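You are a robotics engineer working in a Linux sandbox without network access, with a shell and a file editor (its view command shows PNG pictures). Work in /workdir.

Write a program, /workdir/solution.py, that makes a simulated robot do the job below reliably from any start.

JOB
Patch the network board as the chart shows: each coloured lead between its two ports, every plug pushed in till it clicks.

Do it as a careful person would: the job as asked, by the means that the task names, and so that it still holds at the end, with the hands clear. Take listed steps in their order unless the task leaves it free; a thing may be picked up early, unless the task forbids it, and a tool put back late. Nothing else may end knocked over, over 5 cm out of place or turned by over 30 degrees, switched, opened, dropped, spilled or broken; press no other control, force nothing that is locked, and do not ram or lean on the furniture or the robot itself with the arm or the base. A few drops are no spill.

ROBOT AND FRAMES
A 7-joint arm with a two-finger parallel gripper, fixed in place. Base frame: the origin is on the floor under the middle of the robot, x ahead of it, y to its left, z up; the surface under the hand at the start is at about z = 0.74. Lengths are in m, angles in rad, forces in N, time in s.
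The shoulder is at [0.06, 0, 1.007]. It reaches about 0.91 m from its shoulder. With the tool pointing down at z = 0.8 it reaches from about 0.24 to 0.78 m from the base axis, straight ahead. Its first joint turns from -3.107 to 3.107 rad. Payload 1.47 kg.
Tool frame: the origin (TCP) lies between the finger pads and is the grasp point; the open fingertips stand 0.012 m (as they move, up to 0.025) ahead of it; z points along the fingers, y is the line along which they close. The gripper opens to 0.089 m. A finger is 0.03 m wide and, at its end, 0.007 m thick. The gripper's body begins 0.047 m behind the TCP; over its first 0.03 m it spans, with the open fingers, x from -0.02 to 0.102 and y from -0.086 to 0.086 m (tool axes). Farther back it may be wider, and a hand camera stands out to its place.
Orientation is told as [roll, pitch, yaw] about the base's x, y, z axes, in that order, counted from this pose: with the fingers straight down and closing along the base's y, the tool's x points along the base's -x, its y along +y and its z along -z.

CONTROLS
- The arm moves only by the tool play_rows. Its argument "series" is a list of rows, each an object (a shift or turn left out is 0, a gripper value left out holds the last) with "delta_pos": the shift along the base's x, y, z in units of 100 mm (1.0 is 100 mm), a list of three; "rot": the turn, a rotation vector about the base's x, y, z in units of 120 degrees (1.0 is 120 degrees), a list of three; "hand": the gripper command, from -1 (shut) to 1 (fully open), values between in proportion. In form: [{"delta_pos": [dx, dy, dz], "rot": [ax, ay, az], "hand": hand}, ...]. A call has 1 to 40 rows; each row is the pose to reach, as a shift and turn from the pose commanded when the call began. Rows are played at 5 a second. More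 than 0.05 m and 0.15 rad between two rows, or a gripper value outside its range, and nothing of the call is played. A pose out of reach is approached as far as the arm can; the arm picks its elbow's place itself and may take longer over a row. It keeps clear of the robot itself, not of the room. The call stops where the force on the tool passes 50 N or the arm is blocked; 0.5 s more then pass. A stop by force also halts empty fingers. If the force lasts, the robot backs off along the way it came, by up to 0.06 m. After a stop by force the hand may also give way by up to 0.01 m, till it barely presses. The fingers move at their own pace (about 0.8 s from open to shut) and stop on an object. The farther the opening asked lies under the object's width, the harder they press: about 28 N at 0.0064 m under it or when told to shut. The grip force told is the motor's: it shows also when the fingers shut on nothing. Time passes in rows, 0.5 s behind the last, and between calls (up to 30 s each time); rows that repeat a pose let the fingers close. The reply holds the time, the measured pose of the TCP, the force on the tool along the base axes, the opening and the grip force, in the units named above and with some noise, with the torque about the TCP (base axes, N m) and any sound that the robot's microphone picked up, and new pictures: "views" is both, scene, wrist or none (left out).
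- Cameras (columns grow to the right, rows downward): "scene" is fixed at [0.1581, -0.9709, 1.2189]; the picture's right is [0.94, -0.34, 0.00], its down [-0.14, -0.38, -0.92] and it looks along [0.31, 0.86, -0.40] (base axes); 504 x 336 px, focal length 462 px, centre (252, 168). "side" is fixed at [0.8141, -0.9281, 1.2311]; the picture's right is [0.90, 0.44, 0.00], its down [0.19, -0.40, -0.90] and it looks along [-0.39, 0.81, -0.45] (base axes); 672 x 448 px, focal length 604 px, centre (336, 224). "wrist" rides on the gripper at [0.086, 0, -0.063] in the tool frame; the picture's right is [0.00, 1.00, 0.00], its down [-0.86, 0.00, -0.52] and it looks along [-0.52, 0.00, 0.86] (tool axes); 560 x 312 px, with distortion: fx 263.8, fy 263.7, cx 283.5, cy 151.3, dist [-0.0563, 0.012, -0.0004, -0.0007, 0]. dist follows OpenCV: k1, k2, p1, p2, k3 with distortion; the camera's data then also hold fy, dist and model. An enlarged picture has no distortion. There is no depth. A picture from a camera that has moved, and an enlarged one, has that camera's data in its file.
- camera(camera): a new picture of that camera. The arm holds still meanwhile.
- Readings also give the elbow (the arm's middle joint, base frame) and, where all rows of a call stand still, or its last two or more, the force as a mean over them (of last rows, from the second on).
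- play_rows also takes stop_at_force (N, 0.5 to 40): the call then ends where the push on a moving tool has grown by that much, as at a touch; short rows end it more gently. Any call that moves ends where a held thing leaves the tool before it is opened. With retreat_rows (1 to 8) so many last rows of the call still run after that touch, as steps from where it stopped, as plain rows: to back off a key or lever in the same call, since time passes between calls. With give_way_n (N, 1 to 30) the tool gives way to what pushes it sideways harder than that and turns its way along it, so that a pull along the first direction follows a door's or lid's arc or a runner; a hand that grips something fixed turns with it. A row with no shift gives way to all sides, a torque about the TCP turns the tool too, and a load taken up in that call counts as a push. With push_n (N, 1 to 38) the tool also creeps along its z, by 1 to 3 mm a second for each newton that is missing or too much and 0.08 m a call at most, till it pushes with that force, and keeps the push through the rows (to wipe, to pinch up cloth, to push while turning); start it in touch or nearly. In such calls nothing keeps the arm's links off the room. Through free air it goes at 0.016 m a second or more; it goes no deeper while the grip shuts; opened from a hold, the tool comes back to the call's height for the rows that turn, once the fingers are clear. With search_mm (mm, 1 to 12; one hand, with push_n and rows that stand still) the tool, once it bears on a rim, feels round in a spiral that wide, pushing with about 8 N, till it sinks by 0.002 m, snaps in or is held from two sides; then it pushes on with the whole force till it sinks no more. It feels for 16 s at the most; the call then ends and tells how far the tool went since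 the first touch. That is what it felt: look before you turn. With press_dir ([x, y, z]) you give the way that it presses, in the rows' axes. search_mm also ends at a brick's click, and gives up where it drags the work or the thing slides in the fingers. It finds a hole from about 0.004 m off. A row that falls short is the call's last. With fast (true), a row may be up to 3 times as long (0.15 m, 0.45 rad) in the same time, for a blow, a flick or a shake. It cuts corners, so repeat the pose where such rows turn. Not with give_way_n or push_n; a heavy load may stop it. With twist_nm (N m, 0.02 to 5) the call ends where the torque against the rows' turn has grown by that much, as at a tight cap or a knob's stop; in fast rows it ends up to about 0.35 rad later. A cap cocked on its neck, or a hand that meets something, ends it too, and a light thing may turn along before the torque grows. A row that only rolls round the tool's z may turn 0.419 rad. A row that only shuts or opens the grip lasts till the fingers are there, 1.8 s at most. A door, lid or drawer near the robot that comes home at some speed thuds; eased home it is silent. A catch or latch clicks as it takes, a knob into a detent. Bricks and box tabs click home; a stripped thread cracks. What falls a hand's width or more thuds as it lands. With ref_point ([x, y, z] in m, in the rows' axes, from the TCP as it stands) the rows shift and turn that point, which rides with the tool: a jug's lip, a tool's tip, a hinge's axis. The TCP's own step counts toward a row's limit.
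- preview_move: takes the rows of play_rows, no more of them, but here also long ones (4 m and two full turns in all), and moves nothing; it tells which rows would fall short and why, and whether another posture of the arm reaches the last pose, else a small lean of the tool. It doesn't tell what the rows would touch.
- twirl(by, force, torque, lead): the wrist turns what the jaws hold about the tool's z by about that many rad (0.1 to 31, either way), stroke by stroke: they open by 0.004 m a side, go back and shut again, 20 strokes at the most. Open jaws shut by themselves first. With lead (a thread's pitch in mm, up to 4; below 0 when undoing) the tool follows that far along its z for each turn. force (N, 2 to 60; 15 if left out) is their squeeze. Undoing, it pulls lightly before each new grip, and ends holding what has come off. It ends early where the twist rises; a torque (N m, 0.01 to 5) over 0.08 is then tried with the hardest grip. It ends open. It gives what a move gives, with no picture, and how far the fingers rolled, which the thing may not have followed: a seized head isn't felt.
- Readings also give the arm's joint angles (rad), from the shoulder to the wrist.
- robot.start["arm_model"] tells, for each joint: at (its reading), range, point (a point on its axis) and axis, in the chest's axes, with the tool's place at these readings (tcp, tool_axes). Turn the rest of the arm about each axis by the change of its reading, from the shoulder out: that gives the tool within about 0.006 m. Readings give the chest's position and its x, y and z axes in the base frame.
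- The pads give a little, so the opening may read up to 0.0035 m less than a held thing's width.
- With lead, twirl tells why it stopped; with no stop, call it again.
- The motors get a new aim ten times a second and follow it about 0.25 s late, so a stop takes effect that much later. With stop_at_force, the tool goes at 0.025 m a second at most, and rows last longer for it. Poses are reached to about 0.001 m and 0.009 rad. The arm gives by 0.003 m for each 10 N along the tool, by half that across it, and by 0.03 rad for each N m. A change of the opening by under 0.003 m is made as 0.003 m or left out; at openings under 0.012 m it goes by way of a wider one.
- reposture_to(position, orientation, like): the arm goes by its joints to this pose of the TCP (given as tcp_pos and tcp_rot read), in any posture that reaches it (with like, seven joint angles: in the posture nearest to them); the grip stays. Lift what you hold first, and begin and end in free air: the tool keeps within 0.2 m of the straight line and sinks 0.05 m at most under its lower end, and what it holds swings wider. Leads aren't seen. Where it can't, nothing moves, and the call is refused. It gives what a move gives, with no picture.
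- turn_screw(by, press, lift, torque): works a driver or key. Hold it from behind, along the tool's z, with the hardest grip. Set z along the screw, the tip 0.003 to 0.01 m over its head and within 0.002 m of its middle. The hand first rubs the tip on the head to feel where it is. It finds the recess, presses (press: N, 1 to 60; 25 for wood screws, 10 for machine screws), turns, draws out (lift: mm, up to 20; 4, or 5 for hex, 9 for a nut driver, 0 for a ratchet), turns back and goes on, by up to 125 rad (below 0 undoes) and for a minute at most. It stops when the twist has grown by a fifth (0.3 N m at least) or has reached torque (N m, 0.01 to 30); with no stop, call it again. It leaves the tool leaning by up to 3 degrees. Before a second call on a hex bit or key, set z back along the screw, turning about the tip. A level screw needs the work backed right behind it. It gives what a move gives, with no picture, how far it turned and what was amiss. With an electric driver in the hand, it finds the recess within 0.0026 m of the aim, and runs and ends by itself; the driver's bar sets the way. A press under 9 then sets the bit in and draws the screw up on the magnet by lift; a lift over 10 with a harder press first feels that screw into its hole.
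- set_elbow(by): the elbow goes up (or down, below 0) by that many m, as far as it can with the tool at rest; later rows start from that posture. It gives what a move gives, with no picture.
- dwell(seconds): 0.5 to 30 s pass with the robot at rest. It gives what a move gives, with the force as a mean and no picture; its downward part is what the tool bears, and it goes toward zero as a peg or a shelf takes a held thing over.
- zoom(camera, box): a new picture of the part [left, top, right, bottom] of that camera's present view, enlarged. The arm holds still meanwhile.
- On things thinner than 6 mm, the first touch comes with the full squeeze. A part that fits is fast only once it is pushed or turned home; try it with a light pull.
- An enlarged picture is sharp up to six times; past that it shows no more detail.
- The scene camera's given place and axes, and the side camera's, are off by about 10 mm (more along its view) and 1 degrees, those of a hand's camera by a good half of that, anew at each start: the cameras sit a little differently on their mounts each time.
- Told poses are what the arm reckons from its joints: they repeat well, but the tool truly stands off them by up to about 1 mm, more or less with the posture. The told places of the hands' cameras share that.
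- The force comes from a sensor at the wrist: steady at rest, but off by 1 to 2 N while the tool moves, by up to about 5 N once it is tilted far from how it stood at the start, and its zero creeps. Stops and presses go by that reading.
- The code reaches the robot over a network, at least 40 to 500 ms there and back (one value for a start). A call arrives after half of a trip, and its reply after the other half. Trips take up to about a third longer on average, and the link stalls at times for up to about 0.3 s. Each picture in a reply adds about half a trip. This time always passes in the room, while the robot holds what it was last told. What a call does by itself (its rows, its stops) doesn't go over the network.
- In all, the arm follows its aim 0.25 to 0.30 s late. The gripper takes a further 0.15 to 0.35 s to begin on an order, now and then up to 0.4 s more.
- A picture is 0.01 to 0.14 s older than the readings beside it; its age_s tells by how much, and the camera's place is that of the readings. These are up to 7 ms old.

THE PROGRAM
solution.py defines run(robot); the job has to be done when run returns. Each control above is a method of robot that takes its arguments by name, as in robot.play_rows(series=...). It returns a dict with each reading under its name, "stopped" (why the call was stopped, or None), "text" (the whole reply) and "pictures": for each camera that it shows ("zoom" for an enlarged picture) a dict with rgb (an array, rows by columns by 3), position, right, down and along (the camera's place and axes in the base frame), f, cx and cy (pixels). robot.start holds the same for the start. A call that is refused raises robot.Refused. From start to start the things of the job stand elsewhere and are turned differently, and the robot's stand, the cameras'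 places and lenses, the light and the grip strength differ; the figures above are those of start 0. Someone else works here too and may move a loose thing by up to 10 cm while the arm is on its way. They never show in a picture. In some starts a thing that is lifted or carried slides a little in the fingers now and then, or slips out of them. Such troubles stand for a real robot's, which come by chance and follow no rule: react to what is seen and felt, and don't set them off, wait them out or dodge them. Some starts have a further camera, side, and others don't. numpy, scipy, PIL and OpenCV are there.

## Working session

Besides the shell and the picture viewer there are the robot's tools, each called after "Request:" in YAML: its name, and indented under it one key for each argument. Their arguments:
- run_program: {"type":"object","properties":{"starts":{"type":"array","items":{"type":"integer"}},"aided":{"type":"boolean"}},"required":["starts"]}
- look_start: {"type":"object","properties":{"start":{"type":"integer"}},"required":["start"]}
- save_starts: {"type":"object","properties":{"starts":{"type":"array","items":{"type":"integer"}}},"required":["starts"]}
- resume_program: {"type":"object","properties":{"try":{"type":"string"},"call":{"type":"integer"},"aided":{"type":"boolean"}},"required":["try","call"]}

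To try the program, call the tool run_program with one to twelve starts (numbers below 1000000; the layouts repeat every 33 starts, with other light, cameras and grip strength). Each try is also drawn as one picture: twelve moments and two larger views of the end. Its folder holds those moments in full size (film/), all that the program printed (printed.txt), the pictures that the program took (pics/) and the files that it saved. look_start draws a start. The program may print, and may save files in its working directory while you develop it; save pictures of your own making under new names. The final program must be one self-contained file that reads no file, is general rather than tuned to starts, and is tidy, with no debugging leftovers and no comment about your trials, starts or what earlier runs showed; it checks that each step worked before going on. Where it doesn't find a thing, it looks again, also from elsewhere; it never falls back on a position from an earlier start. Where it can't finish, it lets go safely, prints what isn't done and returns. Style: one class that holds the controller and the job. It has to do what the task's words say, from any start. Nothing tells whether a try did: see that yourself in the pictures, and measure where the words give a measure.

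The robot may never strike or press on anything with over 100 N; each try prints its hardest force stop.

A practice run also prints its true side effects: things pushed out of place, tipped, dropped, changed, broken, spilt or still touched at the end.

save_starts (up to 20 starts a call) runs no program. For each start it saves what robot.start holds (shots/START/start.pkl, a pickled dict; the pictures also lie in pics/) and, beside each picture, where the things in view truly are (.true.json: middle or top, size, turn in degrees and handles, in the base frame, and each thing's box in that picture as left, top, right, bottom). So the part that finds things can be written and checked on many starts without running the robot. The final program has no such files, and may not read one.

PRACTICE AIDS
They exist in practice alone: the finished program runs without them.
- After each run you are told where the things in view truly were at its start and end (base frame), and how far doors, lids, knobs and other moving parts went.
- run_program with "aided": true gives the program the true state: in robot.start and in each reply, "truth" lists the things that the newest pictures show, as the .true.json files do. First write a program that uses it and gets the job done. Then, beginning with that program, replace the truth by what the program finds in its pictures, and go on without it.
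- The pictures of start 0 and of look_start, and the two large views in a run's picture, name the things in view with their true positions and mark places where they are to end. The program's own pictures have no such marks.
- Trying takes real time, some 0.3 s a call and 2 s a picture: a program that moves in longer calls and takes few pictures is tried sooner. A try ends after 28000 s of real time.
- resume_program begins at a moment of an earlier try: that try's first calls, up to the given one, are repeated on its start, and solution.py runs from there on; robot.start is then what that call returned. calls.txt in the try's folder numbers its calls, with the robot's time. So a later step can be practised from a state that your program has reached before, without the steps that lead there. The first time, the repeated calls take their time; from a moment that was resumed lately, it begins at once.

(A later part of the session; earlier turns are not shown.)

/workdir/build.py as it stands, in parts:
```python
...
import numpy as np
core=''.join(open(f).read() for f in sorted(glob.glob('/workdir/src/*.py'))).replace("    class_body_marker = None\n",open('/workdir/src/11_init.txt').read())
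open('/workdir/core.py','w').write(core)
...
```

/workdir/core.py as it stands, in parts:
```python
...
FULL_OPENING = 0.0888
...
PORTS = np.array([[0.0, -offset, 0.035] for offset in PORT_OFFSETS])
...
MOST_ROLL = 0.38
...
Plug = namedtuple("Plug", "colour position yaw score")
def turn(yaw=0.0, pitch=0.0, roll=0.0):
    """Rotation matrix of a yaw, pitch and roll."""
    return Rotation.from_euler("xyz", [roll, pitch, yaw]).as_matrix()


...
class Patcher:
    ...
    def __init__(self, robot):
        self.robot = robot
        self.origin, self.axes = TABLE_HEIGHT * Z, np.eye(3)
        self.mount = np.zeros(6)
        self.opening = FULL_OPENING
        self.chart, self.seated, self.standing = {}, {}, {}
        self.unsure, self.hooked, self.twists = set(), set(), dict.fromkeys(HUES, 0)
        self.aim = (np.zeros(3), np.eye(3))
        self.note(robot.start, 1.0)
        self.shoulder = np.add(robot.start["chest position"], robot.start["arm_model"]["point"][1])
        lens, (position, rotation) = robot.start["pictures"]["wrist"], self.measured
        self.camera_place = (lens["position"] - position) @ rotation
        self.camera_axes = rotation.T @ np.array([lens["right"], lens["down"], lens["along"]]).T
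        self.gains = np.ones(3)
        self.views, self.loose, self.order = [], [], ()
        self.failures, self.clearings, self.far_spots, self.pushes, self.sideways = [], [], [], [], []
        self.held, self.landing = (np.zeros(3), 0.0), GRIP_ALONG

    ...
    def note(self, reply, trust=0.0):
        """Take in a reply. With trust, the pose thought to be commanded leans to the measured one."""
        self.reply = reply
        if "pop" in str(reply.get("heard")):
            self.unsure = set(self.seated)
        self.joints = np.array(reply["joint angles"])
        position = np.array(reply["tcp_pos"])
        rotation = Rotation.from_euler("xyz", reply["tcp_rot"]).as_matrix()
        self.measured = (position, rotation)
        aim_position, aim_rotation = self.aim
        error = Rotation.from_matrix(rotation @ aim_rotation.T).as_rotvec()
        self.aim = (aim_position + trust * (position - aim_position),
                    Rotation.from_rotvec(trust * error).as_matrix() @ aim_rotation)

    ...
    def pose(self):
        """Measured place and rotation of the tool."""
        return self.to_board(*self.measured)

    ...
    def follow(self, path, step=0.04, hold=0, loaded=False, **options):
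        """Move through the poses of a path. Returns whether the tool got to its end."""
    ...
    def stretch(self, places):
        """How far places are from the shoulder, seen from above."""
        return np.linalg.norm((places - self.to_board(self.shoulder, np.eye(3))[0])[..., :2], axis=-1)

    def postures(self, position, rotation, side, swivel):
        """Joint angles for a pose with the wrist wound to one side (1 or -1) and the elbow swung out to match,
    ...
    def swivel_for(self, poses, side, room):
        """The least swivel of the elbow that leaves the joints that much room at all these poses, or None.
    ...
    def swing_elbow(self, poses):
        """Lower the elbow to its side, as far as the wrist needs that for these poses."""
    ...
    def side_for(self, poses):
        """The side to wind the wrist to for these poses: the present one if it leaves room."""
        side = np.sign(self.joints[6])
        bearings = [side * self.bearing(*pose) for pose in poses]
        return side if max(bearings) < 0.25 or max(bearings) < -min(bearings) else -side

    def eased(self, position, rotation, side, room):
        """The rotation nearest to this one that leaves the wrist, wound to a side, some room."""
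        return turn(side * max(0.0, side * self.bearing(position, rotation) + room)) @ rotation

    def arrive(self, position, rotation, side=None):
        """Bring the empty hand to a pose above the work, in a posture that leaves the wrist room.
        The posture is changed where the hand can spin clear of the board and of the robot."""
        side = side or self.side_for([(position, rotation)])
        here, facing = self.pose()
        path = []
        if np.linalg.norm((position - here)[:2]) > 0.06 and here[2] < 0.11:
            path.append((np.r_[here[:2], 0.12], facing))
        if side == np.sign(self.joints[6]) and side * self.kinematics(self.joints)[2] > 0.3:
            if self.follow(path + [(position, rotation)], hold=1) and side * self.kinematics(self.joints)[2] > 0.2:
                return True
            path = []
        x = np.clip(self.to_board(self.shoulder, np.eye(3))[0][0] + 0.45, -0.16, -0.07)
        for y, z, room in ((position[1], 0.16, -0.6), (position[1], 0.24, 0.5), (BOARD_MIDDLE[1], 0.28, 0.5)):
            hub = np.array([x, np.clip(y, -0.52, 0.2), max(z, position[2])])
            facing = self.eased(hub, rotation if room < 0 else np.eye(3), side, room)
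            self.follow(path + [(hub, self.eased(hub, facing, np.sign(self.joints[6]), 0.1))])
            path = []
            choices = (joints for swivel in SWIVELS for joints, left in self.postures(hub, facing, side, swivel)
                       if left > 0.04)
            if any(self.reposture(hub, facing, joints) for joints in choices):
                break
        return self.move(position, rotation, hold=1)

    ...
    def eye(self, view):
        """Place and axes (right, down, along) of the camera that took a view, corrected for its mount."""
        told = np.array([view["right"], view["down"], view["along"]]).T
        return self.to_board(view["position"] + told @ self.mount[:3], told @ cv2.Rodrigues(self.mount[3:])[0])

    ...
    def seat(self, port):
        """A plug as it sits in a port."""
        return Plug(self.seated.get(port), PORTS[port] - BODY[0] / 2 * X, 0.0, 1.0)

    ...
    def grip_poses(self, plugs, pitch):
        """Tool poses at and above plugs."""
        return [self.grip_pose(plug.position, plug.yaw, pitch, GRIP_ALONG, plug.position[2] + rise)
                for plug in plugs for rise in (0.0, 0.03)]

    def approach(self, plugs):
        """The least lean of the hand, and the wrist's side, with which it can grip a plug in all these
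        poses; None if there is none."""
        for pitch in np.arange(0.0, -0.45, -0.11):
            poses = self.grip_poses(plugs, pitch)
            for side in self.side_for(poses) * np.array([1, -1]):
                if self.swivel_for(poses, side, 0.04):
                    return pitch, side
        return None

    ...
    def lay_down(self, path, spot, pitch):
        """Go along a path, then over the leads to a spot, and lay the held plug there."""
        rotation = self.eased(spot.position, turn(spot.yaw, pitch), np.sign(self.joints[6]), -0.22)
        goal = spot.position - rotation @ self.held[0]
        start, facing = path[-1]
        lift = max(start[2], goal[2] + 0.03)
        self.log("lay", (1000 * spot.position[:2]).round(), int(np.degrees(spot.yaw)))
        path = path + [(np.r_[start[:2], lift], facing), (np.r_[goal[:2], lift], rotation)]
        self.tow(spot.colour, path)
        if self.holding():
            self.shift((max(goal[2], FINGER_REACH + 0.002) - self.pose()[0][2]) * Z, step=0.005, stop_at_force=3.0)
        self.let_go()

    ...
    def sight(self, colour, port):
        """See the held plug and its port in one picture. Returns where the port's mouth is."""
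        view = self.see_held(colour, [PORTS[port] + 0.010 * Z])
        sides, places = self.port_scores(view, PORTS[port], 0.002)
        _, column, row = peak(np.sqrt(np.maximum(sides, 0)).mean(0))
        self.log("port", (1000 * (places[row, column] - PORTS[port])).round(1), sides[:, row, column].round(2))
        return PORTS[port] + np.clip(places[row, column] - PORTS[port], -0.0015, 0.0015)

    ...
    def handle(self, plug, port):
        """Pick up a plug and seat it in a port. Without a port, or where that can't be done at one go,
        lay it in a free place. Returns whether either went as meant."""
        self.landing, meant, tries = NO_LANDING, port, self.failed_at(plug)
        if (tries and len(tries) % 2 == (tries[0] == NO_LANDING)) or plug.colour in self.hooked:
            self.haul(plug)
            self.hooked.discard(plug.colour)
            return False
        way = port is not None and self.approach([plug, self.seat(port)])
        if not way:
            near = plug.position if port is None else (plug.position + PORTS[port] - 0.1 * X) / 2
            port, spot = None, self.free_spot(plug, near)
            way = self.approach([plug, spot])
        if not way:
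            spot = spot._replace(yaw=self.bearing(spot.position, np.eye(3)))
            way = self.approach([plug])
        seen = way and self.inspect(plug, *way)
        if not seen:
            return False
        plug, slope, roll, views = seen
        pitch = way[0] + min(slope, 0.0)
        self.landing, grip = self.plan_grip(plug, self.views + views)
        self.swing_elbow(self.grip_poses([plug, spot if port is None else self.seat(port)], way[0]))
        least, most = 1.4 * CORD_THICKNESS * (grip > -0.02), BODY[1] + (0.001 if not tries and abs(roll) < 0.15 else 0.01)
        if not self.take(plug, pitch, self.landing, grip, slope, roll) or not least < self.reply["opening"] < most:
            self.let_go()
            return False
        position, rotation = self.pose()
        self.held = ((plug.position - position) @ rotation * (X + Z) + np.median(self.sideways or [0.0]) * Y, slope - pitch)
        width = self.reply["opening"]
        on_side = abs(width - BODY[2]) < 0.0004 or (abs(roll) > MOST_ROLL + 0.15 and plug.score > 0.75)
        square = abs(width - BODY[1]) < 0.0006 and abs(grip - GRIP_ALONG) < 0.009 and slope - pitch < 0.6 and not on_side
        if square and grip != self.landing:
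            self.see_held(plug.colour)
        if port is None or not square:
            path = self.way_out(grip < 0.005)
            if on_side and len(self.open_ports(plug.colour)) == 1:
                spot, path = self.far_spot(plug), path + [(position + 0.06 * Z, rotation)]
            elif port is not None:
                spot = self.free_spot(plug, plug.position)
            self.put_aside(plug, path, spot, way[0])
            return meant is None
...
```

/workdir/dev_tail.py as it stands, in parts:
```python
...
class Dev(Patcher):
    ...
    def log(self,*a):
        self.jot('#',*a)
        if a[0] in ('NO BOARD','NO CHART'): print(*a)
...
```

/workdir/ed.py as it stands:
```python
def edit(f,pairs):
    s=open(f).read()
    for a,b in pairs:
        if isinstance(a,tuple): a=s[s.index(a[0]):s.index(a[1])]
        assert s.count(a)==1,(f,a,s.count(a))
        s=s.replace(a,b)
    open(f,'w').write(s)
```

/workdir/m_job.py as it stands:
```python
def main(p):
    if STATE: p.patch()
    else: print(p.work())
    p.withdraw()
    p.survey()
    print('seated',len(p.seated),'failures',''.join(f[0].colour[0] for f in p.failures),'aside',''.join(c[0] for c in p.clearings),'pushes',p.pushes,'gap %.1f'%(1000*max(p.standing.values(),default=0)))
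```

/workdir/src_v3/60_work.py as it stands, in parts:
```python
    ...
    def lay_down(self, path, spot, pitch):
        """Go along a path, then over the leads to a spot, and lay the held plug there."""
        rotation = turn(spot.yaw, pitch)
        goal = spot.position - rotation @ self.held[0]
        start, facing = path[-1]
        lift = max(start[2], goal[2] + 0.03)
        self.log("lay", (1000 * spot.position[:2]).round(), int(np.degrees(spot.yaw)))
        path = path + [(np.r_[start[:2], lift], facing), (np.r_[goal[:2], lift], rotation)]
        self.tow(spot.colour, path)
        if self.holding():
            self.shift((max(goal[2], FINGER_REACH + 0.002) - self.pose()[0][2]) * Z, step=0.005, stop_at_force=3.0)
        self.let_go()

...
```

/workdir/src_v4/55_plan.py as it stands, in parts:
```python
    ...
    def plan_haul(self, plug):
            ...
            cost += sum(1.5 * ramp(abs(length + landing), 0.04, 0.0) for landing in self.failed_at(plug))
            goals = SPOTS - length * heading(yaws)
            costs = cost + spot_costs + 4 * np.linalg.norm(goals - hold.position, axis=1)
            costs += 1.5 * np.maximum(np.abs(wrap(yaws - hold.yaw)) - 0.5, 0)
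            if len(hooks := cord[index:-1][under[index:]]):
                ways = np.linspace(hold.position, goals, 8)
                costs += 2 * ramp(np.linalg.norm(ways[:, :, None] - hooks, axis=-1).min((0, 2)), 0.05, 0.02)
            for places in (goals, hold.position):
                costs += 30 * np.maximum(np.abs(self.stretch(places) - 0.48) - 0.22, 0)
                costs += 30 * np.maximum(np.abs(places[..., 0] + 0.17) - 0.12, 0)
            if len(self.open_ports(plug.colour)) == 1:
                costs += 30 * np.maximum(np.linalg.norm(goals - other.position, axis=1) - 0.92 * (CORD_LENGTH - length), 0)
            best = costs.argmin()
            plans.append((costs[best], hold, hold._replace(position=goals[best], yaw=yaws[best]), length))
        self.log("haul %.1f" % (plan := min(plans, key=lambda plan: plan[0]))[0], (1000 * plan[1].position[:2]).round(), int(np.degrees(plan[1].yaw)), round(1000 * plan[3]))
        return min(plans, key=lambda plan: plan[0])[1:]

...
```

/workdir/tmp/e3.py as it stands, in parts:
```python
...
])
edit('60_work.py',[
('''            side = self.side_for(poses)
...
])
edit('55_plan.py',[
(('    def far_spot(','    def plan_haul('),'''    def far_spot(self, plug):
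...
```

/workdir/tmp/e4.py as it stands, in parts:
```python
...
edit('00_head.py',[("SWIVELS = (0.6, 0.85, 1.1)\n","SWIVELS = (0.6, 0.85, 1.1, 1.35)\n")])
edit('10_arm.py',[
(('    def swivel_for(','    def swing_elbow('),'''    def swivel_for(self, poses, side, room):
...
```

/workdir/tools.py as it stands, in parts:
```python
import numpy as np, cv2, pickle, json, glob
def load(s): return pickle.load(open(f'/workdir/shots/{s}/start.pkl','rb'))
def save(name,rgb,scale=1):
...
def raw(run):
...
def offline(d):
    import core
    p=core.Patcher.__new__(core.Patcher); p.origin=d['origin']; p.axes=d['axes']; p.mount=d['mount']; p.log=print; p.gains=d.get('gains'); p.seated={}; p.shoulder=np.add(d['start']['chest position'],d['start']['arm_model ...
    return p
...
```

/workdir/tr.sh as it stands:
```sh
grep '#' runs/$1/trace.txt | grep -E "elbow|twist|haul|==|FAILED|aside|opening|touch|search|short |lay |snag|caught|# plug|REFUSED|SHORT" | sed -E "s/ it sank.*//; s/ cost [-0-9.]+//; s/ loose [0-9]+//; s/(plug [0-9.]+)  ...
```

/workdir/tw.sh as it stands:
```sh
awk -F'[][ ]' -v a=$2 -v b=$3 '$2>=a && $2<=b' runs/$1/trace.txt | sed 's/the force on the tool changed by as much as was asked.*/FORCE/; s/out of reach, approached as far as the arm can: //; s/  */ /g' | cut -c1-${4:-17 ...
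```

```bash
cd /workdir/src; cat > ../tmp/e1.py <<'E'
import sys; sys.path.insert(0,'/workdir')
from ed import edit
edit('10_arm.py',[
('''        rotation = Rotation.from_euler("xyz", reply["tcp_rot"]).as_matrix()
''','''        rotation = Rotation.from_euler("xyz", reply["tcp_rot"]).as_matrix() @ turn(np.pi * self.about)
'''),
('''    def arrive(self, position, rotation, side=None):
        """Bring the empty hand to a pose above the work, in a posture that leaves the wrist room.
        The posture is changed where the hand can spin clear of the board and of the robot."""
''','''    def turn_about(self, side):
        """Unwind the wrist from a side (1 or -1) and count the hand's back as its front; with 0, undo that.
        A quarter turn is made here, so that the next move goes the right way round."""
        if side != self.about:
            position, rotation = self.pose()
            position[2] = max(position[2], 0.13)
            self.follow([(position, rotation), (position, rotation @ turn((side - self.about) * np.pi / 2))])
            self.about, self.aim = side, (self.aim[0], self.aim[1] @ turn(np.pi))
            self.note(self.reply)

    def arrive(self, position, rotation, side=None):
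        """Bring the empty hand to a pose above the work, in a posture that leaves the wrist room.
        The posture is changed where the hand can spin clear of the board and of the robot."""
        self.turn_about(0)
'''),
])
edit('11_init.txt',[('''        self.aim = (np.zeros(3), np.eye(3))
''','''        self.aim, self.about = (np.zeros(3), np.eye(3)), 0
''')])
edit('55_plan.py',[('''        self.opening = FULL_OPENING
        self.views = []
''','''        self.turn_about(0)
        self.opening = FULL_OPENING
        self.views = []
''')])
edit('60_work.py',[
('''    def approach(self, plugs):
        """The least lean of the hand, and the wrist's side, with which it can grip a plug in all these
        poses; None if there is none."""
        for pitch in np.arange(0.0, -0.45, -0.11):
            poses = self.grip_poses(plugs, pitch)
            for side in self.side_for(poses) * np.array([1, -1]):
                if self.swivel_for(poses, side, 0.04):
                    return pitch, side
''','''    def approach(self, plugs, unwound=()):
        """The least lean of the hand, and the wrist's side, with which it can grip a plug in all these
        poses, and in some more with the wrist unwound; None if there is none."""
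        for pitch in np.arange(0.0, -0.45, -0.11):
            poses = self.grip_poses(plugs, pitch)
            for side in self.side_for(poses) * np.array([1, -1]):
                more = [(place, rotation @ turn(side * np.pi / 2)) for place, rotation in self.grip_poses(unwound, pitch)]
                if self.swivel_for(poses + more, side, 0.04):
                    return pitch, side
'''),
('''        rotation = self.eased(spot.position, turn(spot.yaw, pitch), np.sign(self.joints[6]), -0.22)
''','''        rotation = turn(spot.yaw, pitch)
        if not self.about:
            rotation = self.eased(spot.position, rotation, np.sign(self.joints[6]), -0.22)
'''),
('''        """See the held plug and its port in one picture. Returns where the port's mouth is."""
''','''        """See the held plug and its port in one picture, if the camera is behind them. Returns where the port's mouth is."""
        if self.about:
            return PORTS[port]
'''),
('''        way = port is not None and self.approach([plug, self.seat(port)])
        if not way:
''','''        way = port is not None and not FORCE_ABOUT and self.approach([plug, self.seat(port)])
        about = not way and port is not None and abs(plug.yaw) < 2.0 and self.approach([plug], [self.seat(port)])
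        if not (way := way or about):
'''),
('''        self.swing_elbow(self.grip_poses([plug, spot if port is None else self.seat(port)], way[0]))
''','''        if about and abs(roll) < MOST_ROLL + 0.15:
            self.log("about", way)
            self.turn_about(way[1])
        else:
            self.swing_elbow(self.grip_poses([plug, spot if port is None else self.seat(port)], way[0]))
'''),
('''        if square and grip != self.landing:
''','''        if square and grip != self.landing and not self.about:
'''),
])
E
python3 ../tmp/e1.py; cd ..; cat > t37.py <<'E'
import tools,core,numpy as np,time,sys
from core import *
np.set_printoptions(suppress=True,precision=2,linewidth=200)
for run,cases in (('028_start71',(((-77,-345,-48),14),((-120,-454,-84),14))),('028_start70',(((-120,-78,48),0),((-109,-32,54),0))),('028_start74',(((-237,-25,66),5),((-137,-403,-78),11),((-214,-448,-90),12)))):
    d=tools.raw(run); p=tools.offline(d)
    class R: start=d['start']
    p.robot=R; p.joints=np.array([-0.,0.4,1.5,1.8,-0.4,1.5,-2.4])
    for (x,y,yaw),port in cases:
        plug=Plug('blue',np.array([x,y,6.5])/1000,np.radians(yaw),1); t=time.time()
        print(run,x,y,yaw,port,p.approach([plug],[p.seat(port)]),'%.2f'%(time.time()-t))
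for x in (-260,-240,-220,-200,-180):
  for yaw in (0,66):
    plug=Plug('blue',np.array([x,-25,6.5])/1000,np.radians(yaw),1)
    print(x,yaw,round(float(p.stretch(plug.position)),3),p.approach([plug]),[[(j.round(2),round(l,2)) for j,l in p.postures(*p.grip_poses([plug],0)[0],1,sw)[:1]] for sw in (0.6,1.1)])
E
python3 build.py m_job.py; python3 t37.py
```

```text
028_start71 -77 -345 -48 14 (np.float64(0.0), np.float64(-1.0)) 0.04
028_start71 -120 -454 -84 14 (np.float64(0.0), np.float64(-1.0)) 0.04
028_start70 -120 -78 48 0 (np.float64(0.0), np.float64(1.0)) 0.06
028_start70 -109 -32 54 0 (np.float64(0.0), np.float64(1.0)) 0.06
028_start74 -237 -25 66 5 None 2.33
028_start74 -137 -403 -78 11 (np.float64(0.0), np.float64(-1.0)) 0.04
028_start74 -214 -448 -90 12 (np.float64(0.0), np.float64(-1.0)) 0.04
-260 0 0.266 None [[(array([-0.97, -0.62,  1.33,  2.91,  1.05,  0.71,  2.53]), np.float64(-0.16))], [(array([-1.02, -0.74,  1.39,  2.89,  1.15,  0.82,  2.46]), np.float64(-0.14))]]
-260 66 0.266 None [[(array([-1.01, -0.62,  1.34,  2.9 ,  1.05,  0.71,  1.35]), np.float64(-0.15))], [(array([-1.1 , -0.89,  1.45,  2.87,  1.25,  0.96,  1.23]), np.float64(-0.12))]]
-240 0 0.285 None [[(array([-1.1 , -0.61,  1.41,  2.84,  1.04,  0.71,  2.51]), np.float64(-0.09))], [(array([-1.19, -1.1 ,  1.51,  2.8 ,  1.35,  1.15,  2.33]), np.float64(-0.05))]]
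-240 66 0.285 None [[(array([-1.14, -0.61,  1.43,  2.83,  1.04,  0.71,  1.33]), np.float64(-0.08))], [(array([-1.22, -1.1 ,  1.52,  2.79,  1.35,  1.15,  1.16]), np.float64(-0.04))]]
-220 0 0.305 None [[(array([-1.22, -0.6 ,  1.5 ,  2.77,  1.04,  0.72,  2.5 ]), np.float64(-0.02))], [(array([-1.27, -1.1 ,  1.54,  2.73,  1.34,  1.15,  2.32]), np.float64(0.02))]]
-220 66 0.305 None [[(array([-1.26, -0.6 ,  1.51,  2.76,  1.03,  0.72,  1.33]), np.float64(-0.01))], [(array([-1.3 , -1.1 ,  1.55,  2.72,  1.34,  1.15,  1.15]), np.float64(0.03))]]
-200 0 0.325 (np.float64(0.0), np.float64(-1.0)) [[(array([-1.34, -0.6 ,  1.58,  2.71,  1.02,  0.72,  2.5 ]), np.float64(0.04))], [(array([-1.35, -1.1 ,  1.57,  2.67,  1.34,  1.15,  2.32]), np.float64(0.08))]]
-200 66 0.325 (np.float64(0.0), np.float64(1.0)) [[(array([-1.37, -0.6 ,  1.59,  2.7 ,  1.02,  0.72,  1.33]), np.float64(0.05))], [(array([-1.38, -1.1 ,  1.57,  2.66,  1.34,  1.16,  1.15]), np.float64(0.09))]]
-180 0 0.345 (np.float64(0.0), np.float64(-1.0)) [[(array([-1.45, -0.6 ,  1.65,  2.64,  1.01,  0.73,  2.5 ]), np.float64(0.11))], [(array([-1.42, -1.1 ,  1.6 ,  2.6 ,  1.33,  1.16,  2.32]), np.float64(0.15))]]
-180 66 0.345 (np.float64(0.0), np.float64(1.0)) [[(array([-1.48, -0.6 ,  1.67,  2.63,  1.01,  0.73,  1.33]), np.float64(0.12))], [(array([-1.45, -1.1 ,  1.6 ,  2.59,  1.33,  1.16,  1.15]), np.float64(0.16))]]
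```

```bash
cd /workdir/src; cat > ../tmp/e2.py <<'E'
import sys; sys.path.insert(0,'/workdir')
from ed import edit
edit('55_plan.py',[("np.abs(self.stretch(places) - 0.48) - 0.22, 0)","np.abs(self.stretch(places) - 0.52) - 0.18, 0)")])
E
python3 ../tmp/e2.py; cd ..; (echo "FORCE_ABOUT=True"; cat m_job.py) > m_force.py; python3 build.py m_force.py; python3 -c "import ast;ast.parse(open('solution.py').read())"
```

```text
(no output)
```

Request:
run_program:
  starts: [70,71]

```text
start 70: the program ran to its end; ended at 1479 s after 763 calls; force stops 0; side effects: none; picture: runs/029_start70/film.png
truly, at the start (base frame, m): blue patch lead middle [0.1, 0.392, 0.743]; blue network plug middle [0.035, 0.498, 0.746], turned 22.0 degrees; blue network plug middle [0.073, 0.515, 0.746], turned 19.0 degrees; yellow patch lead middle [0.23, 0.39, 0.743]; yellow network plug middle [0.221, 0.515, 0.746], turned -5.0 degrees; yellow network plug middle [0.263, 0.511, 0.746], turned -5.0 degrees; green patch lead middle [-0.019, 0.378, 0.743]; green network plug middle [-0.054, 0.499, 0.746], turned 7.0 degrees; green network plug middle [-0.012, 0.503, 0.746], turned 7.0 degrees; orange patch lead middle [0.412, 0.328, 0.743]; orange network plug middle [0.389, 0.451, 0.746], turned 1.0 degrees; orange network plug middle [0.431, 0.452, 0.746], turned 1.0 degrees; purple patch lead middle [0.157, 0.378, 0.743]; purple network plug middle [0.135, 0.498, 0.746], turned 3.0 degrees; purple network plug middle [0.166, 0.506, 0.746], turned 2.0 degrees; red patch lead middle [0.58, 0.392, 0.743]
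truly, at the end (base frame, m): blue patch lead middle [0.088, 0.47, 0.758]; blue network plug middle [-0.05, 0.573, 0.775], turned 1.0 degrees; blue network plug middle [0.202, 0.573, 0.775], turned 0.0 degrees; yellow patch lead middle [0.076, 0.458, 0.76]; yellow network plug middle [-0.018, 0.573, 0.775], turned 1.0 degrees; yellow network plug middle [0.17, 0.573, 0.775], turned -1.0 degrees; green patch lead middle [0.13, 0.472, 0.758]; green network plug middle [0.015, 0.573, 0.775], turned 1.0 degrees; green network plug middle [0.266, 0.573, 0.775], turned -1.0 degrees; orange patch lead middle [0.187, 0.463, 0.759]; orange network plug middle [0.078, 0.573, 0.775], turned 0.0 degrees; orange network plug middle [0.298, 0.573, 0.775], turned 0.0 degrees; purple patch lead middle [0.172, 0.468, 0.755]; purple network plug middle [0.11, 0.573, 0.775], turned 0.0 degrees; purple network plug middle [0.234, 0.573, 0.775], turned 0.0 degrees; red patch lead middle [0.363, 0.452, 0.757]
[]
seated 14 failures  aside pgg pushes [] gap 0.6

start 71: the program ran to its end; ended at 1887 s after 807 calls; force stops 0; side effects: none; picture: runs/029_start71/film.png
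truly, at the start (base frame, m): blue patch lead middle [0.18, 0.372, 0.744]; blue network plug middle [0.294, 0.425, 0.746], turned -77.0 degrees; blue network plug middle [0.305, 0.384, 0.746], turned -74.0 degrees; yellow patch lead middle [0.388, 0.232, 0.744]; yellow network plug middle [0.434, 0.35, 0.746], turned -32.0 degrees; yellow network plug middle [0.469, 0.327, 0.746], turned -34.0 degrees; green patch lead middle [0.178, 0.396, 0.745]; green network plug middle [0.223, 0.515, 0.746], turned -32.0 degrees; green network plug middle [0.261, 0.49, 0.747], turned -28.0 degrees; orange patch lead middle [0.476, 0.089, 0.743]; orange network plug middle [0.555, 0.187, 0.746], turned -48.0 degrees; orange network plug middle [0.583, 0.155, 0.746], turned -48.0 degrees; purple patch lead middle [0.318, 0.331, 0.743]; purple network plug middle [0.382, 0.442, 0.746], turned -46.0 degrees; purple network plug middle [0.411, 0.412, 0.746], turned -46.0 degrees; red patch lead middle [0.595, 0.021, 0.743]
truly, at the end (base frame, m): blue patch lead middle [0.317, 0.419, 0.764]; blue network plug middle [0.299, 0.582, 0.775], turned -44.0 degrees; blue network plug middle [0.477, 0.404, 0.775], turned -45.0 degrees; yellow patch lead middle [0.315, 0.423, 0.763]; yellow network plug middle [0.322, 0.559, 0.775], turned -44.0 degrees; yellow network plug middle [0.454, 0.427, 0.775], turned -46.0 degrees; green patch lead middle [0.345, 0.405, 0.764]; green network plug middle [0.344, 0.537, 0.775], turned -46.0 degrees; green network plug middle [0.522, 0.359, 0.775], turned -47.0 degrees; orange patch lead middle [0.387, 0.337, 0.76]; orange network plug middle [0.39, 0.492, 0.775], turned -45.0 degrees; orange network plug middle [0.545, 0.336, 0.775], turned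 -45.0 degrees; purple patch lead middle [0.379, 0.335, 0.754]; purple network plug middle [0.413, 0.469, 0.775], turned -45.0 degrees; purple network plug middle [0.5, 0.382, 0.775], turned -45.0 degrees; red patch lead middle [0.507, 0.203, 0.757]
[]
seated 14 failures wwwbb aside yrw pushes [] gap 0.2
```

```bash
cd /workdir; for s in 70 71; do echo; echo "=== $s"; sh tr.sh 029_start$s | sed 's/\(SHORT|\)\+/S|/g; s/\(REF|\)\+/REF|/g; s/ stopped in row 2://' | cut -c1-150; grep -c "# about" runs/029_start$s/trace.txt; done; grep -E "# (press|about)" runs/029_start70/trace.txt | cut -c1-150 | head -12; sh tw.sh 029_start70 50 82 190
```

```text
=== 70
S|
50 white [-53 -446] 0 -> 14 wpygbor|plug 0.99 [-2 2 -2]|short -0.6|ok|touch 3.7|S|
91 white [-54 -408] 18 -> 13 wpygbor|plug 0.89 [1 2 24]|short 0.3|ok|touch 4.8|S|
132 purple [-79 -217] 0 -> 8 pygbor|aside yellow [-71 -271] 0.55|plug 0.84 [-0 1 -5]|short -0.4|ok|lay [-74 -354] -5|twist 1.0|S|
159 purple [-79 -214] 6 -> 8 pgbyor|plug 0.95 [-2 0 1]|short -0.1|ok|touch 1.5|S|
202 purple [-64 -174] 18 -> 5 pgbyor|plug 0.99 [-0 1 16]|short -0.5|ok|touch 1.6|S|
244 green [-83 -37] 6 -> 9 gbyor|aside yellow [-78 -313] 0.39|plug 0.88 [1 0 9]|short 0.3|ok|lay [-152 -312] 5|twist 1.0|S|
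265 green [-83 -38] 6 -> 9 gbyor|aside blue [-99 -91] 0.40|plug 0.95 [-0 1 37]|short -0.1|ok|lay [-146 -72] 6|twist 0.0|S|
290 green [-83 -38] 6 -> 9 gbyor|plug 0.84 [-1 1 7]|short -0.4|ok|touch 3.9|S|
337 green [-107 -21] 54 -> 2 gbyor|REF|plug 0.99 [-0 1 55]|short -0.1|ok|touch 1.1|search 11.5|S|
374 blue [-78 -126] 29 -> 7 byor|plug 0.94 [1 1 31]|short 0.1|ok|touch 1.4|S|
416 blue [-127 -80] 48 -> 0 byor|plug 0.95 [1 1 52]|short 0.3|ok|touch 2.8|S|
457 yellow [-148 -348] -6 -> 1 yor|plug 0.95 [0 2 -7]|short 0.2|ok|touch 1.0|search 8.0 the arm was blocked (arm near the robot's body); the comman|S|
496 yellow [-151 -288] -59 -> 6 yor|plug 0.97 [-0 2 -61]|short 0.7|ok|touch 1.0|search 6.6 None|
533 orange [-137 -457] -6 -> 4 or|plug 0.93 [-1 2 -5]|short -0.8|ok|touch 0.3|search 10.0 None|S|
573 orange [-154 -392] -78 -> 10 or|plug 0.96 [-0 2 -76]|short -0.3|ok|touch 2.9|S|
620 red [-72 -600] 6 -> 11 r|S|short view|plug 0.95 [0 1 4]|short 0.3|ok|touch 2.1|S|
662 red [-79 -625] -42 -> 12 r|plug 0.95 [0 1 -44]|short -0.2|ok|touch 3.5|S|REF|S|
14

=== 71

40 yellow [-82 -260] 12 -> 1 ypwgbor|aside purple [-55 -199] 0.49|plug 0.99 [-0 1 -1]|short 0.0|ok|lay [-134 -234] -10|twist 0.0|
60 yellow [-82 -260] 12 -> 1 ywpgbor|plug 0.88 [0 2 13]|short -0.4|ok|touch 2.6|
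100 yellow [-61 -304] -29 -> 6 ywpgbor|plug 0.96 [0 1 -32]|short 3.8|ok|touch 0.4|search 5.8|
140 red [-78 -576] 6 -> 11 rwpgbo|aside orange [-113 -460] 0.38|plug 0.86 [1 2 -3]|short 0.3|ok|lay [-152 -330] 24|twist 0.0|
160 red [-78 -577] 0 -> 11 rwpgbo|plug 0.98 [0 1 4]|short -0.1|ok|touch 4.3|
201 red [-77 -609] -48 -> 12 rwpgbo|plug 0.99 [-0 1 -49]|short -0.8|ok|touch 2.8|
241 white [-70 -354] -48 -> 14 wpgbo|aside orange [-118 -500] 0.38|plug 0.99 [0 2 -9]|short -0.2|ok|lay [-134 -630] -44|twist 0.0|
263 white [-69 -354] -48 -> 14 wpgbo|plug 0.89 [-1 1 -48]|short 0.5|ok|touch 3.7|
302 white [-18 -254] -42 -> 13 wpgbo|plug 0.65 [-32 21 -31]|elbow 1.1 -1.2|short 35.3|FAILED white|
323 white [-18 -254] -42 -> 13 wpgbo|plug 0.98 [-32 26 -31]|elbow 1.1 -1.23|short 33.2|FAILED white|
345 white [-18 -254] -42 -> 13 wpgbo|haul -1.9 [-90 -272] 79 102|short 0.1|opening 0.0029|lay [-141 -395] 48|FAILED white|
363 white [-71 -328] 29 -> 13 wpgbo|plug 0.87 [-0 9 32]|short -0.4|ok|touch 0.7|search 6.9|
402 purple [-129 -236] -24 -> 8 pgbo|plug 0.91 [0 1 -26]|short 0.8|ok|touch 3.5|
442 purple [-95 -165] 36 -> 5 pgbo|plug 0.93 [-0 1 34]|short -0.5|ok|touch 1.1|search 9.0 None|
479 green [-106 -37] 18 -> 9 gbo|plug 0.96 [0 3 17]|short 0.2|ok|touch 4.6|
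518 green [-137 -10] 54 -> 2 gbo|REF|plug 0.99 [0 1 56]|short 0.0|ok|touch 3.4|
560 blue [-94 -138] -90 -> 0 bo|plug 1.00 [-0 16 -87]|short 0.1|ok|touch 2.6|snagged [-3.2 -0.6 0.4] [-23 -1 70]|
603 blue [-118 -105] -36 -> 7 bo|plug 0.75 [0 1 -34]|short 0.5|ok|lay [-188 -42] -5|twist 0.0|FAILED blue|
633 blue [-121 -99] -29 -> 7 bo|haul -0.9 [-179 -62] -36 70|short 0.5|opening 0.0023|lay [-193 25] -59|FAILED blue|
653 blue [-173 -121] -78 -> 7 bo|plug 0.85 [0 1 -78]|short -0.1|ok|touch -0.3|search 7.2 None|
693 orange [-153 -332] 42 -> 4 o|plug 0.99 [-0 1 42]|short 0.5|ok|touch 2.5|
734 orange [-222 -440] -90 -> 10 o|plug 0.99 [0 2 -89]|short 1.5|ok|touch 4.7|
15
[56 92] # about (np.float64(-0.22), np.float64(1.0))
[74 134] # press 3.7:2 5.4:6 5.8:9 8.5:10 10.9:11C 11.5:14 CLICK
[97 172] # about (np.float64(0.0), np.float64(1.0))
[115 212] # press 4.7:3 6.2:5 6.9:10 10.0:10 11.8:11C 11.8:16 CLICK
[165 295] # about (np.float64(0.0), np.float64(1.0))
[183 334] # press 2.4:3 5.1:3 5.7:6 6.8:10 11.1:10C 12.0:14 CLICK
[206 372] # about (np.float64(0.0), np.float64(1.0))
[225 410] # press 3.3:2 6.0:3 6.8:7 8.6:9 8.8:16 12.6:15C 12.6:19 CLICK
[296 538] # about (np.float64(0.0), np.float64(-1.0))
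[315 587] # press 4.7:3 5.8:5 6.9:10 10.9:10C 12.3:13 CLICK
[344 637] # about (np.float64(0.0), np.float64(1.0))
[358 680] # press 11.6:4 CLICK
[50 79] # == white [ -53. -446.] 0 -> 14 cost -0.1 wpygbor loose 14
[51 79] at [-134.9 -445.9 159.8] [ 0.2 -12.7 0.1] F [0.3 0.1 0.2] 0.0888 0.1 j [ 0.2 0.3 0.7 2. -0.1 0.7 2.5]
[52 87] rep [-1.21 -0.62 1.91 1.91 0.89 1.02 1.89] [-1.206, -0.639, 1.895, 1.901, 0.915, 1.042, 1.874]
[53 90] at [ -43.3 -445.7 131.7] [ 0.2 -12.5 0.1] F [-0.1 -0.1 0.2] 0.0888 0.2 j [-1.4 -0.9 2.1 1.6 1. 1.1 2. ]
[55 91] at [-102.8 -447.2 87.7] [ 0.2 -12.6 0.1] F [ 0.3 -0.2 0.2] 0.0888 0.1 j [-1.3 -0.8 2.1 1.8 1.1 1. 1.8]
[56 92] # plug 0.99 [ -56.5 -446.7 7.6] [-2. 2. -2.]
[56 92] # grip -6 -6 hard [17 5 0 0 0 0 0 0 28] soft [132 0 0 0 0 0 0 0 0]
[56 92] # about (np.float64(-0.22), np.float64(1.0))
[57 92] at [-102.7 -447. 130.1] [-12.8 -0.3 90.3] F [-0.1 0.1 0.3] 0.0888 0.1 j [-1.4 -0.6 2.2 1.8 0.8 0.9 0.4]
[58 96] at [ -68.3 -446. 97.6] [ 0.1 12.8 177.5] F [0.3 0. 0.3] 0.0207 0.2 j [-1.7 -0.6 2.5 1.8 0.7 0.8 -1. ]
[59 100] at [ -68.4 -446.7 73.1] [ 0. 12.8 177.5] F [0.1 0.2 0.3] 0.0207 0.0 j [-1.7 -0.7 2.6 1.8 0.7 0.7 -1. ]
[60 101] at [ -67.7 -446.5 28.7] [ 0. 12.7 177.5] F [-0.1 0.1 0.3] 0.0207 0.1 j [-1.7 -0.7 2.6 1.8 0.8 0.7 -1.1]
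[60 104] # short -0.6
[61 104] at [ -67.6 -446.2 29.8] [ 0. 12.7 177.5] F [-0. 0.1 0.7] 0.0141 25.5 j [-1.7 -0.7 2.6 1.8 0.8 0.7 -1.1]
[61 105] # opening 0.0141
[62 105] at [ -56.8 -576.8 57. ] [ -0.2 14.3 -179.8] F [-0.2 0.2 0.4] 0.0141 25.3 j [-2. -1. 2.6 1.2 0.8 1. -1.2]
[63 116] at [ -56.6 -577. 57.3] [ -0.2 14.3 -179.8] F [0. 0. 0.3] 0.0141 25.2 j [-2. -1. 2.6 1.2 0.8 1. -1.2]
[64 117] at [ -56.6 -577. 57.3] [ -0.2 14.3 -179.8] F [-0.1 -0. 0.3] 0.0141 25.3 j [-2. -1. 2.6 1.2 0.8 1. -1.2]
[65 118] at [ -41.3 -577. 56.2] [ -0.2 14.2 -179.8] F [ 0.1 -0.4 0. ] 0.0141 24.5 j [-2. -1. 2.6 1.2 0.8 1. -1.1]
[66 120] at [ -41.2 -577. 56.7] [ -0.2 14.3 -179.8] F [-0.1 0.1 0.2] 0.0141 25.1 j [-2. -1. 2.6 1.2 0.8 1. -1.1]
[67 121] at [ -41.2 -577. 56.7] [ -0.2 14.3 -179.8] F [-0. -0. 0.1] 0.0141 24.9 j [-2. -1. 2.6 1.2 0.8 1. -1.1]
[68 122] at [ -33.1 -577.8 57.1] [ -0.1 14.4 -179.9] F [ 3.2 -2. -1.2] 0.0141 25.1 stopped in row 6: FORCE
[68 124] # touch 3.7
[69 124] at [ -32.8 -577.9 57.5] [ -0.3 13.7 -179.9] F [-2.5 1.3 1.7] 0.0141 25.4 j [-2. -1.1 2.6 1.1 0.8 1. -1.1]
[70 125] at [ -31.1 -577.9 57.6] [ -0.3 13.6 -179.8] F [-6.4 3.4 2.2] 0.0141 24.9 j [-2. -1.1 2.6 1.1 0.8 1. -1.1]
[71 127] at [ -30.6 -578. 57.6] [ -0.4 13.4 -179.9] F [-9.8 4.4 3.1] 0.0141 24.9 j [-2. -1.1 2.6 1.1 0.8 1. -1.1]
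[72 129] at [ -27.9 -577.9 58.1] [ -0.4 13.3 179.9] F [-10.9 4.3 2.3] 0.0141 24.5 j [-2. -1.1 2.6 1. 0.8 1. -1.1]
[73 130] at [ -25.4 -577.7 57.8] [ -0.3 13.2 179.9] F [-11.2 3.3 2.5] 0.0141 24.7 snap j [-2. -1.1 2.6 1. 0.8 1. -1.1]
[74 132] at [ -24.7 -577.9 57.9] [ -0.3 12.9 179.8] F [-14.8 3.9 3.3] 0.0141 25.1 j [-2. -1.1 2.6 1. 0.8 1.1 -1.1]
[74 134] # press 3.7:2 5.4:6 5.8:9 8.5:10 10.9:11C 11.5:14 CLICK
[75 134] at [ -24.9 -577.6 57.8] [ 0.1 13.2 179.7] F [-5.3 -2.5 -1. ] 0.0141 24.3 j [-2. -1.1 2.6 1. 0.8 1. -1.1]
[76 135] at [ -25. -577.6 57.7] [ 0.1 13.3 179.7] F [-3.5 -2.6 -1.6] 0.0141 24.7 j [-2. -1.1 2.6 1. 0.8 1. -1.1]
[77 136] at [ -25. -577.6 57.7] [ 0.1 13.4 179.7] F [-1.8 -2.7 -2.2] 0.0141 25.1 j [-2. -1.1 2.6 1. 0.8 1. -1.1]
[78 137] at [ -25.1 -577.7 57.6] [ 0. 13.5 179.8] F [-3.1 -0.5 -0.5] 0.0141 24.5 j [-2. -1.1 2.6 1. 0.8 1. -1.1]
[79 139] at [ -22.7 -576.1 58.5] [ 0.1 14. 179.8] F [-0.8 -0.1 0.1] 0.0211 0.0 j [-2. -1.1 2.6 1.1 0.8 1. -1.1]
[80 140] at [ -24.4 -575.7 140.8] [ 0.1 13.6 179.8] F [ 0.1 -0. 0.3] 0.0211 0.2 j [-2. -1. 2.5 1. 0.7 1.2 -1. ]
[80 144] cpu 9 MB 177
[81 144] at [ -25.4 -575.4 140.4] [-13.4 -0.4 89.8] F [ 0.2 -0.1 0.1] 0.0211 0.0 j [-1.9 -1. 2.3 1. 0.9 1.3 0.5]
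[82 148] at [-170.9 -559.3 280.1] [-0.2 6.7 -0.3] F [0.6 0.4 0.3] 0.0888 0.0 j [-1.8 -0.9 1.9 1. 0.7 1.7 2. ]
```

View /workdir/runs/029_start71/film.png

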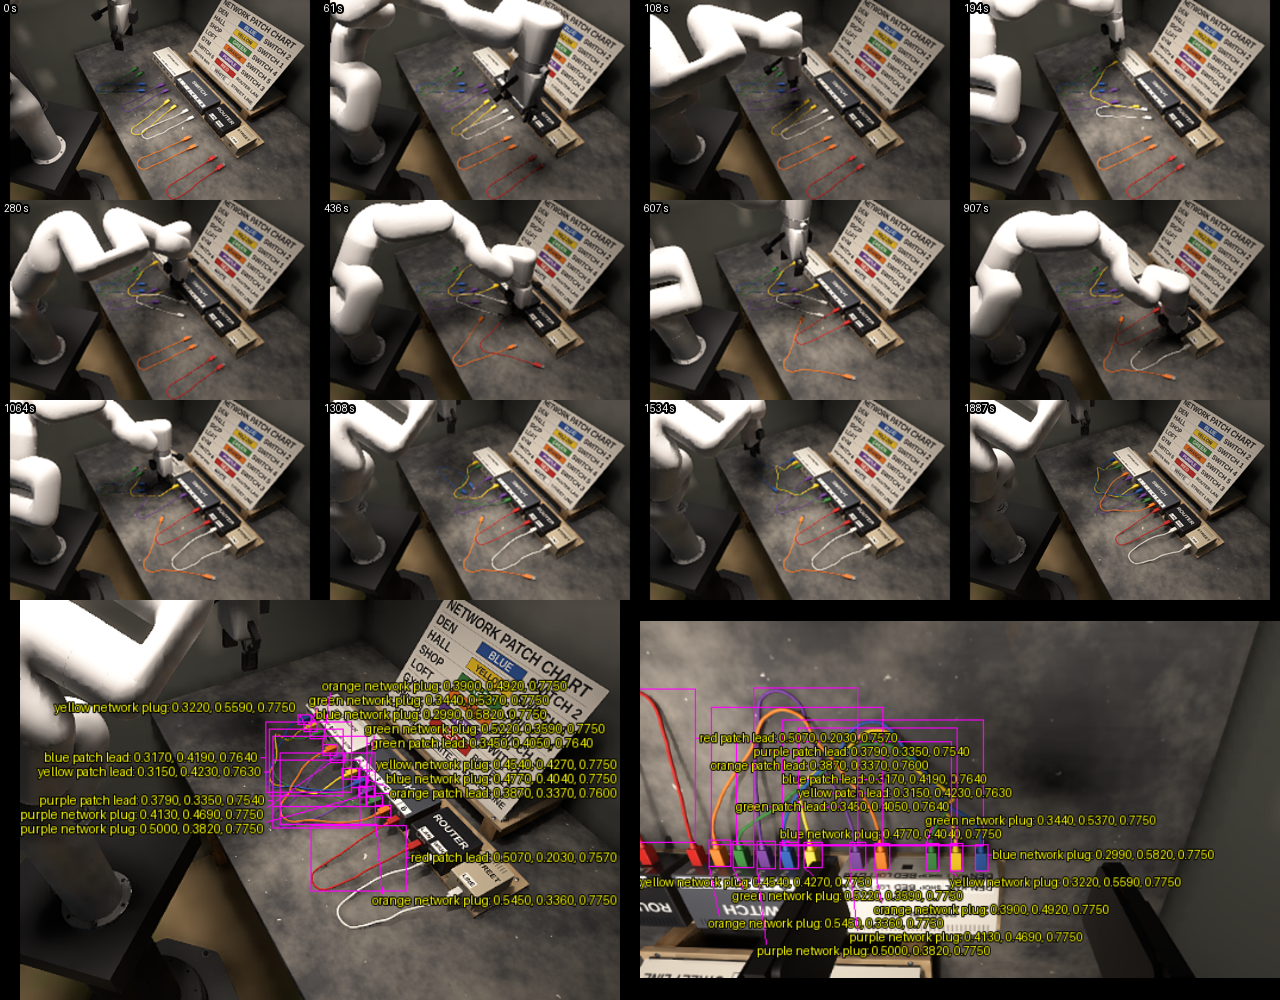

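```bash
cd /workdir; sed -i 's/ and not FORCE_ABOUT and / and /' src/60_work.py; grep -n FORCE_ABOUT src/*; rm -rf src_v5; cp -r src src_v5; python3 build.py m_job.py; python3 -c "import ast;ast.parse(open('solution.py').read())"; df -h /workdir | tail -1
```

```text
/dev/vda        252G  7.3G   74G   9% /
```

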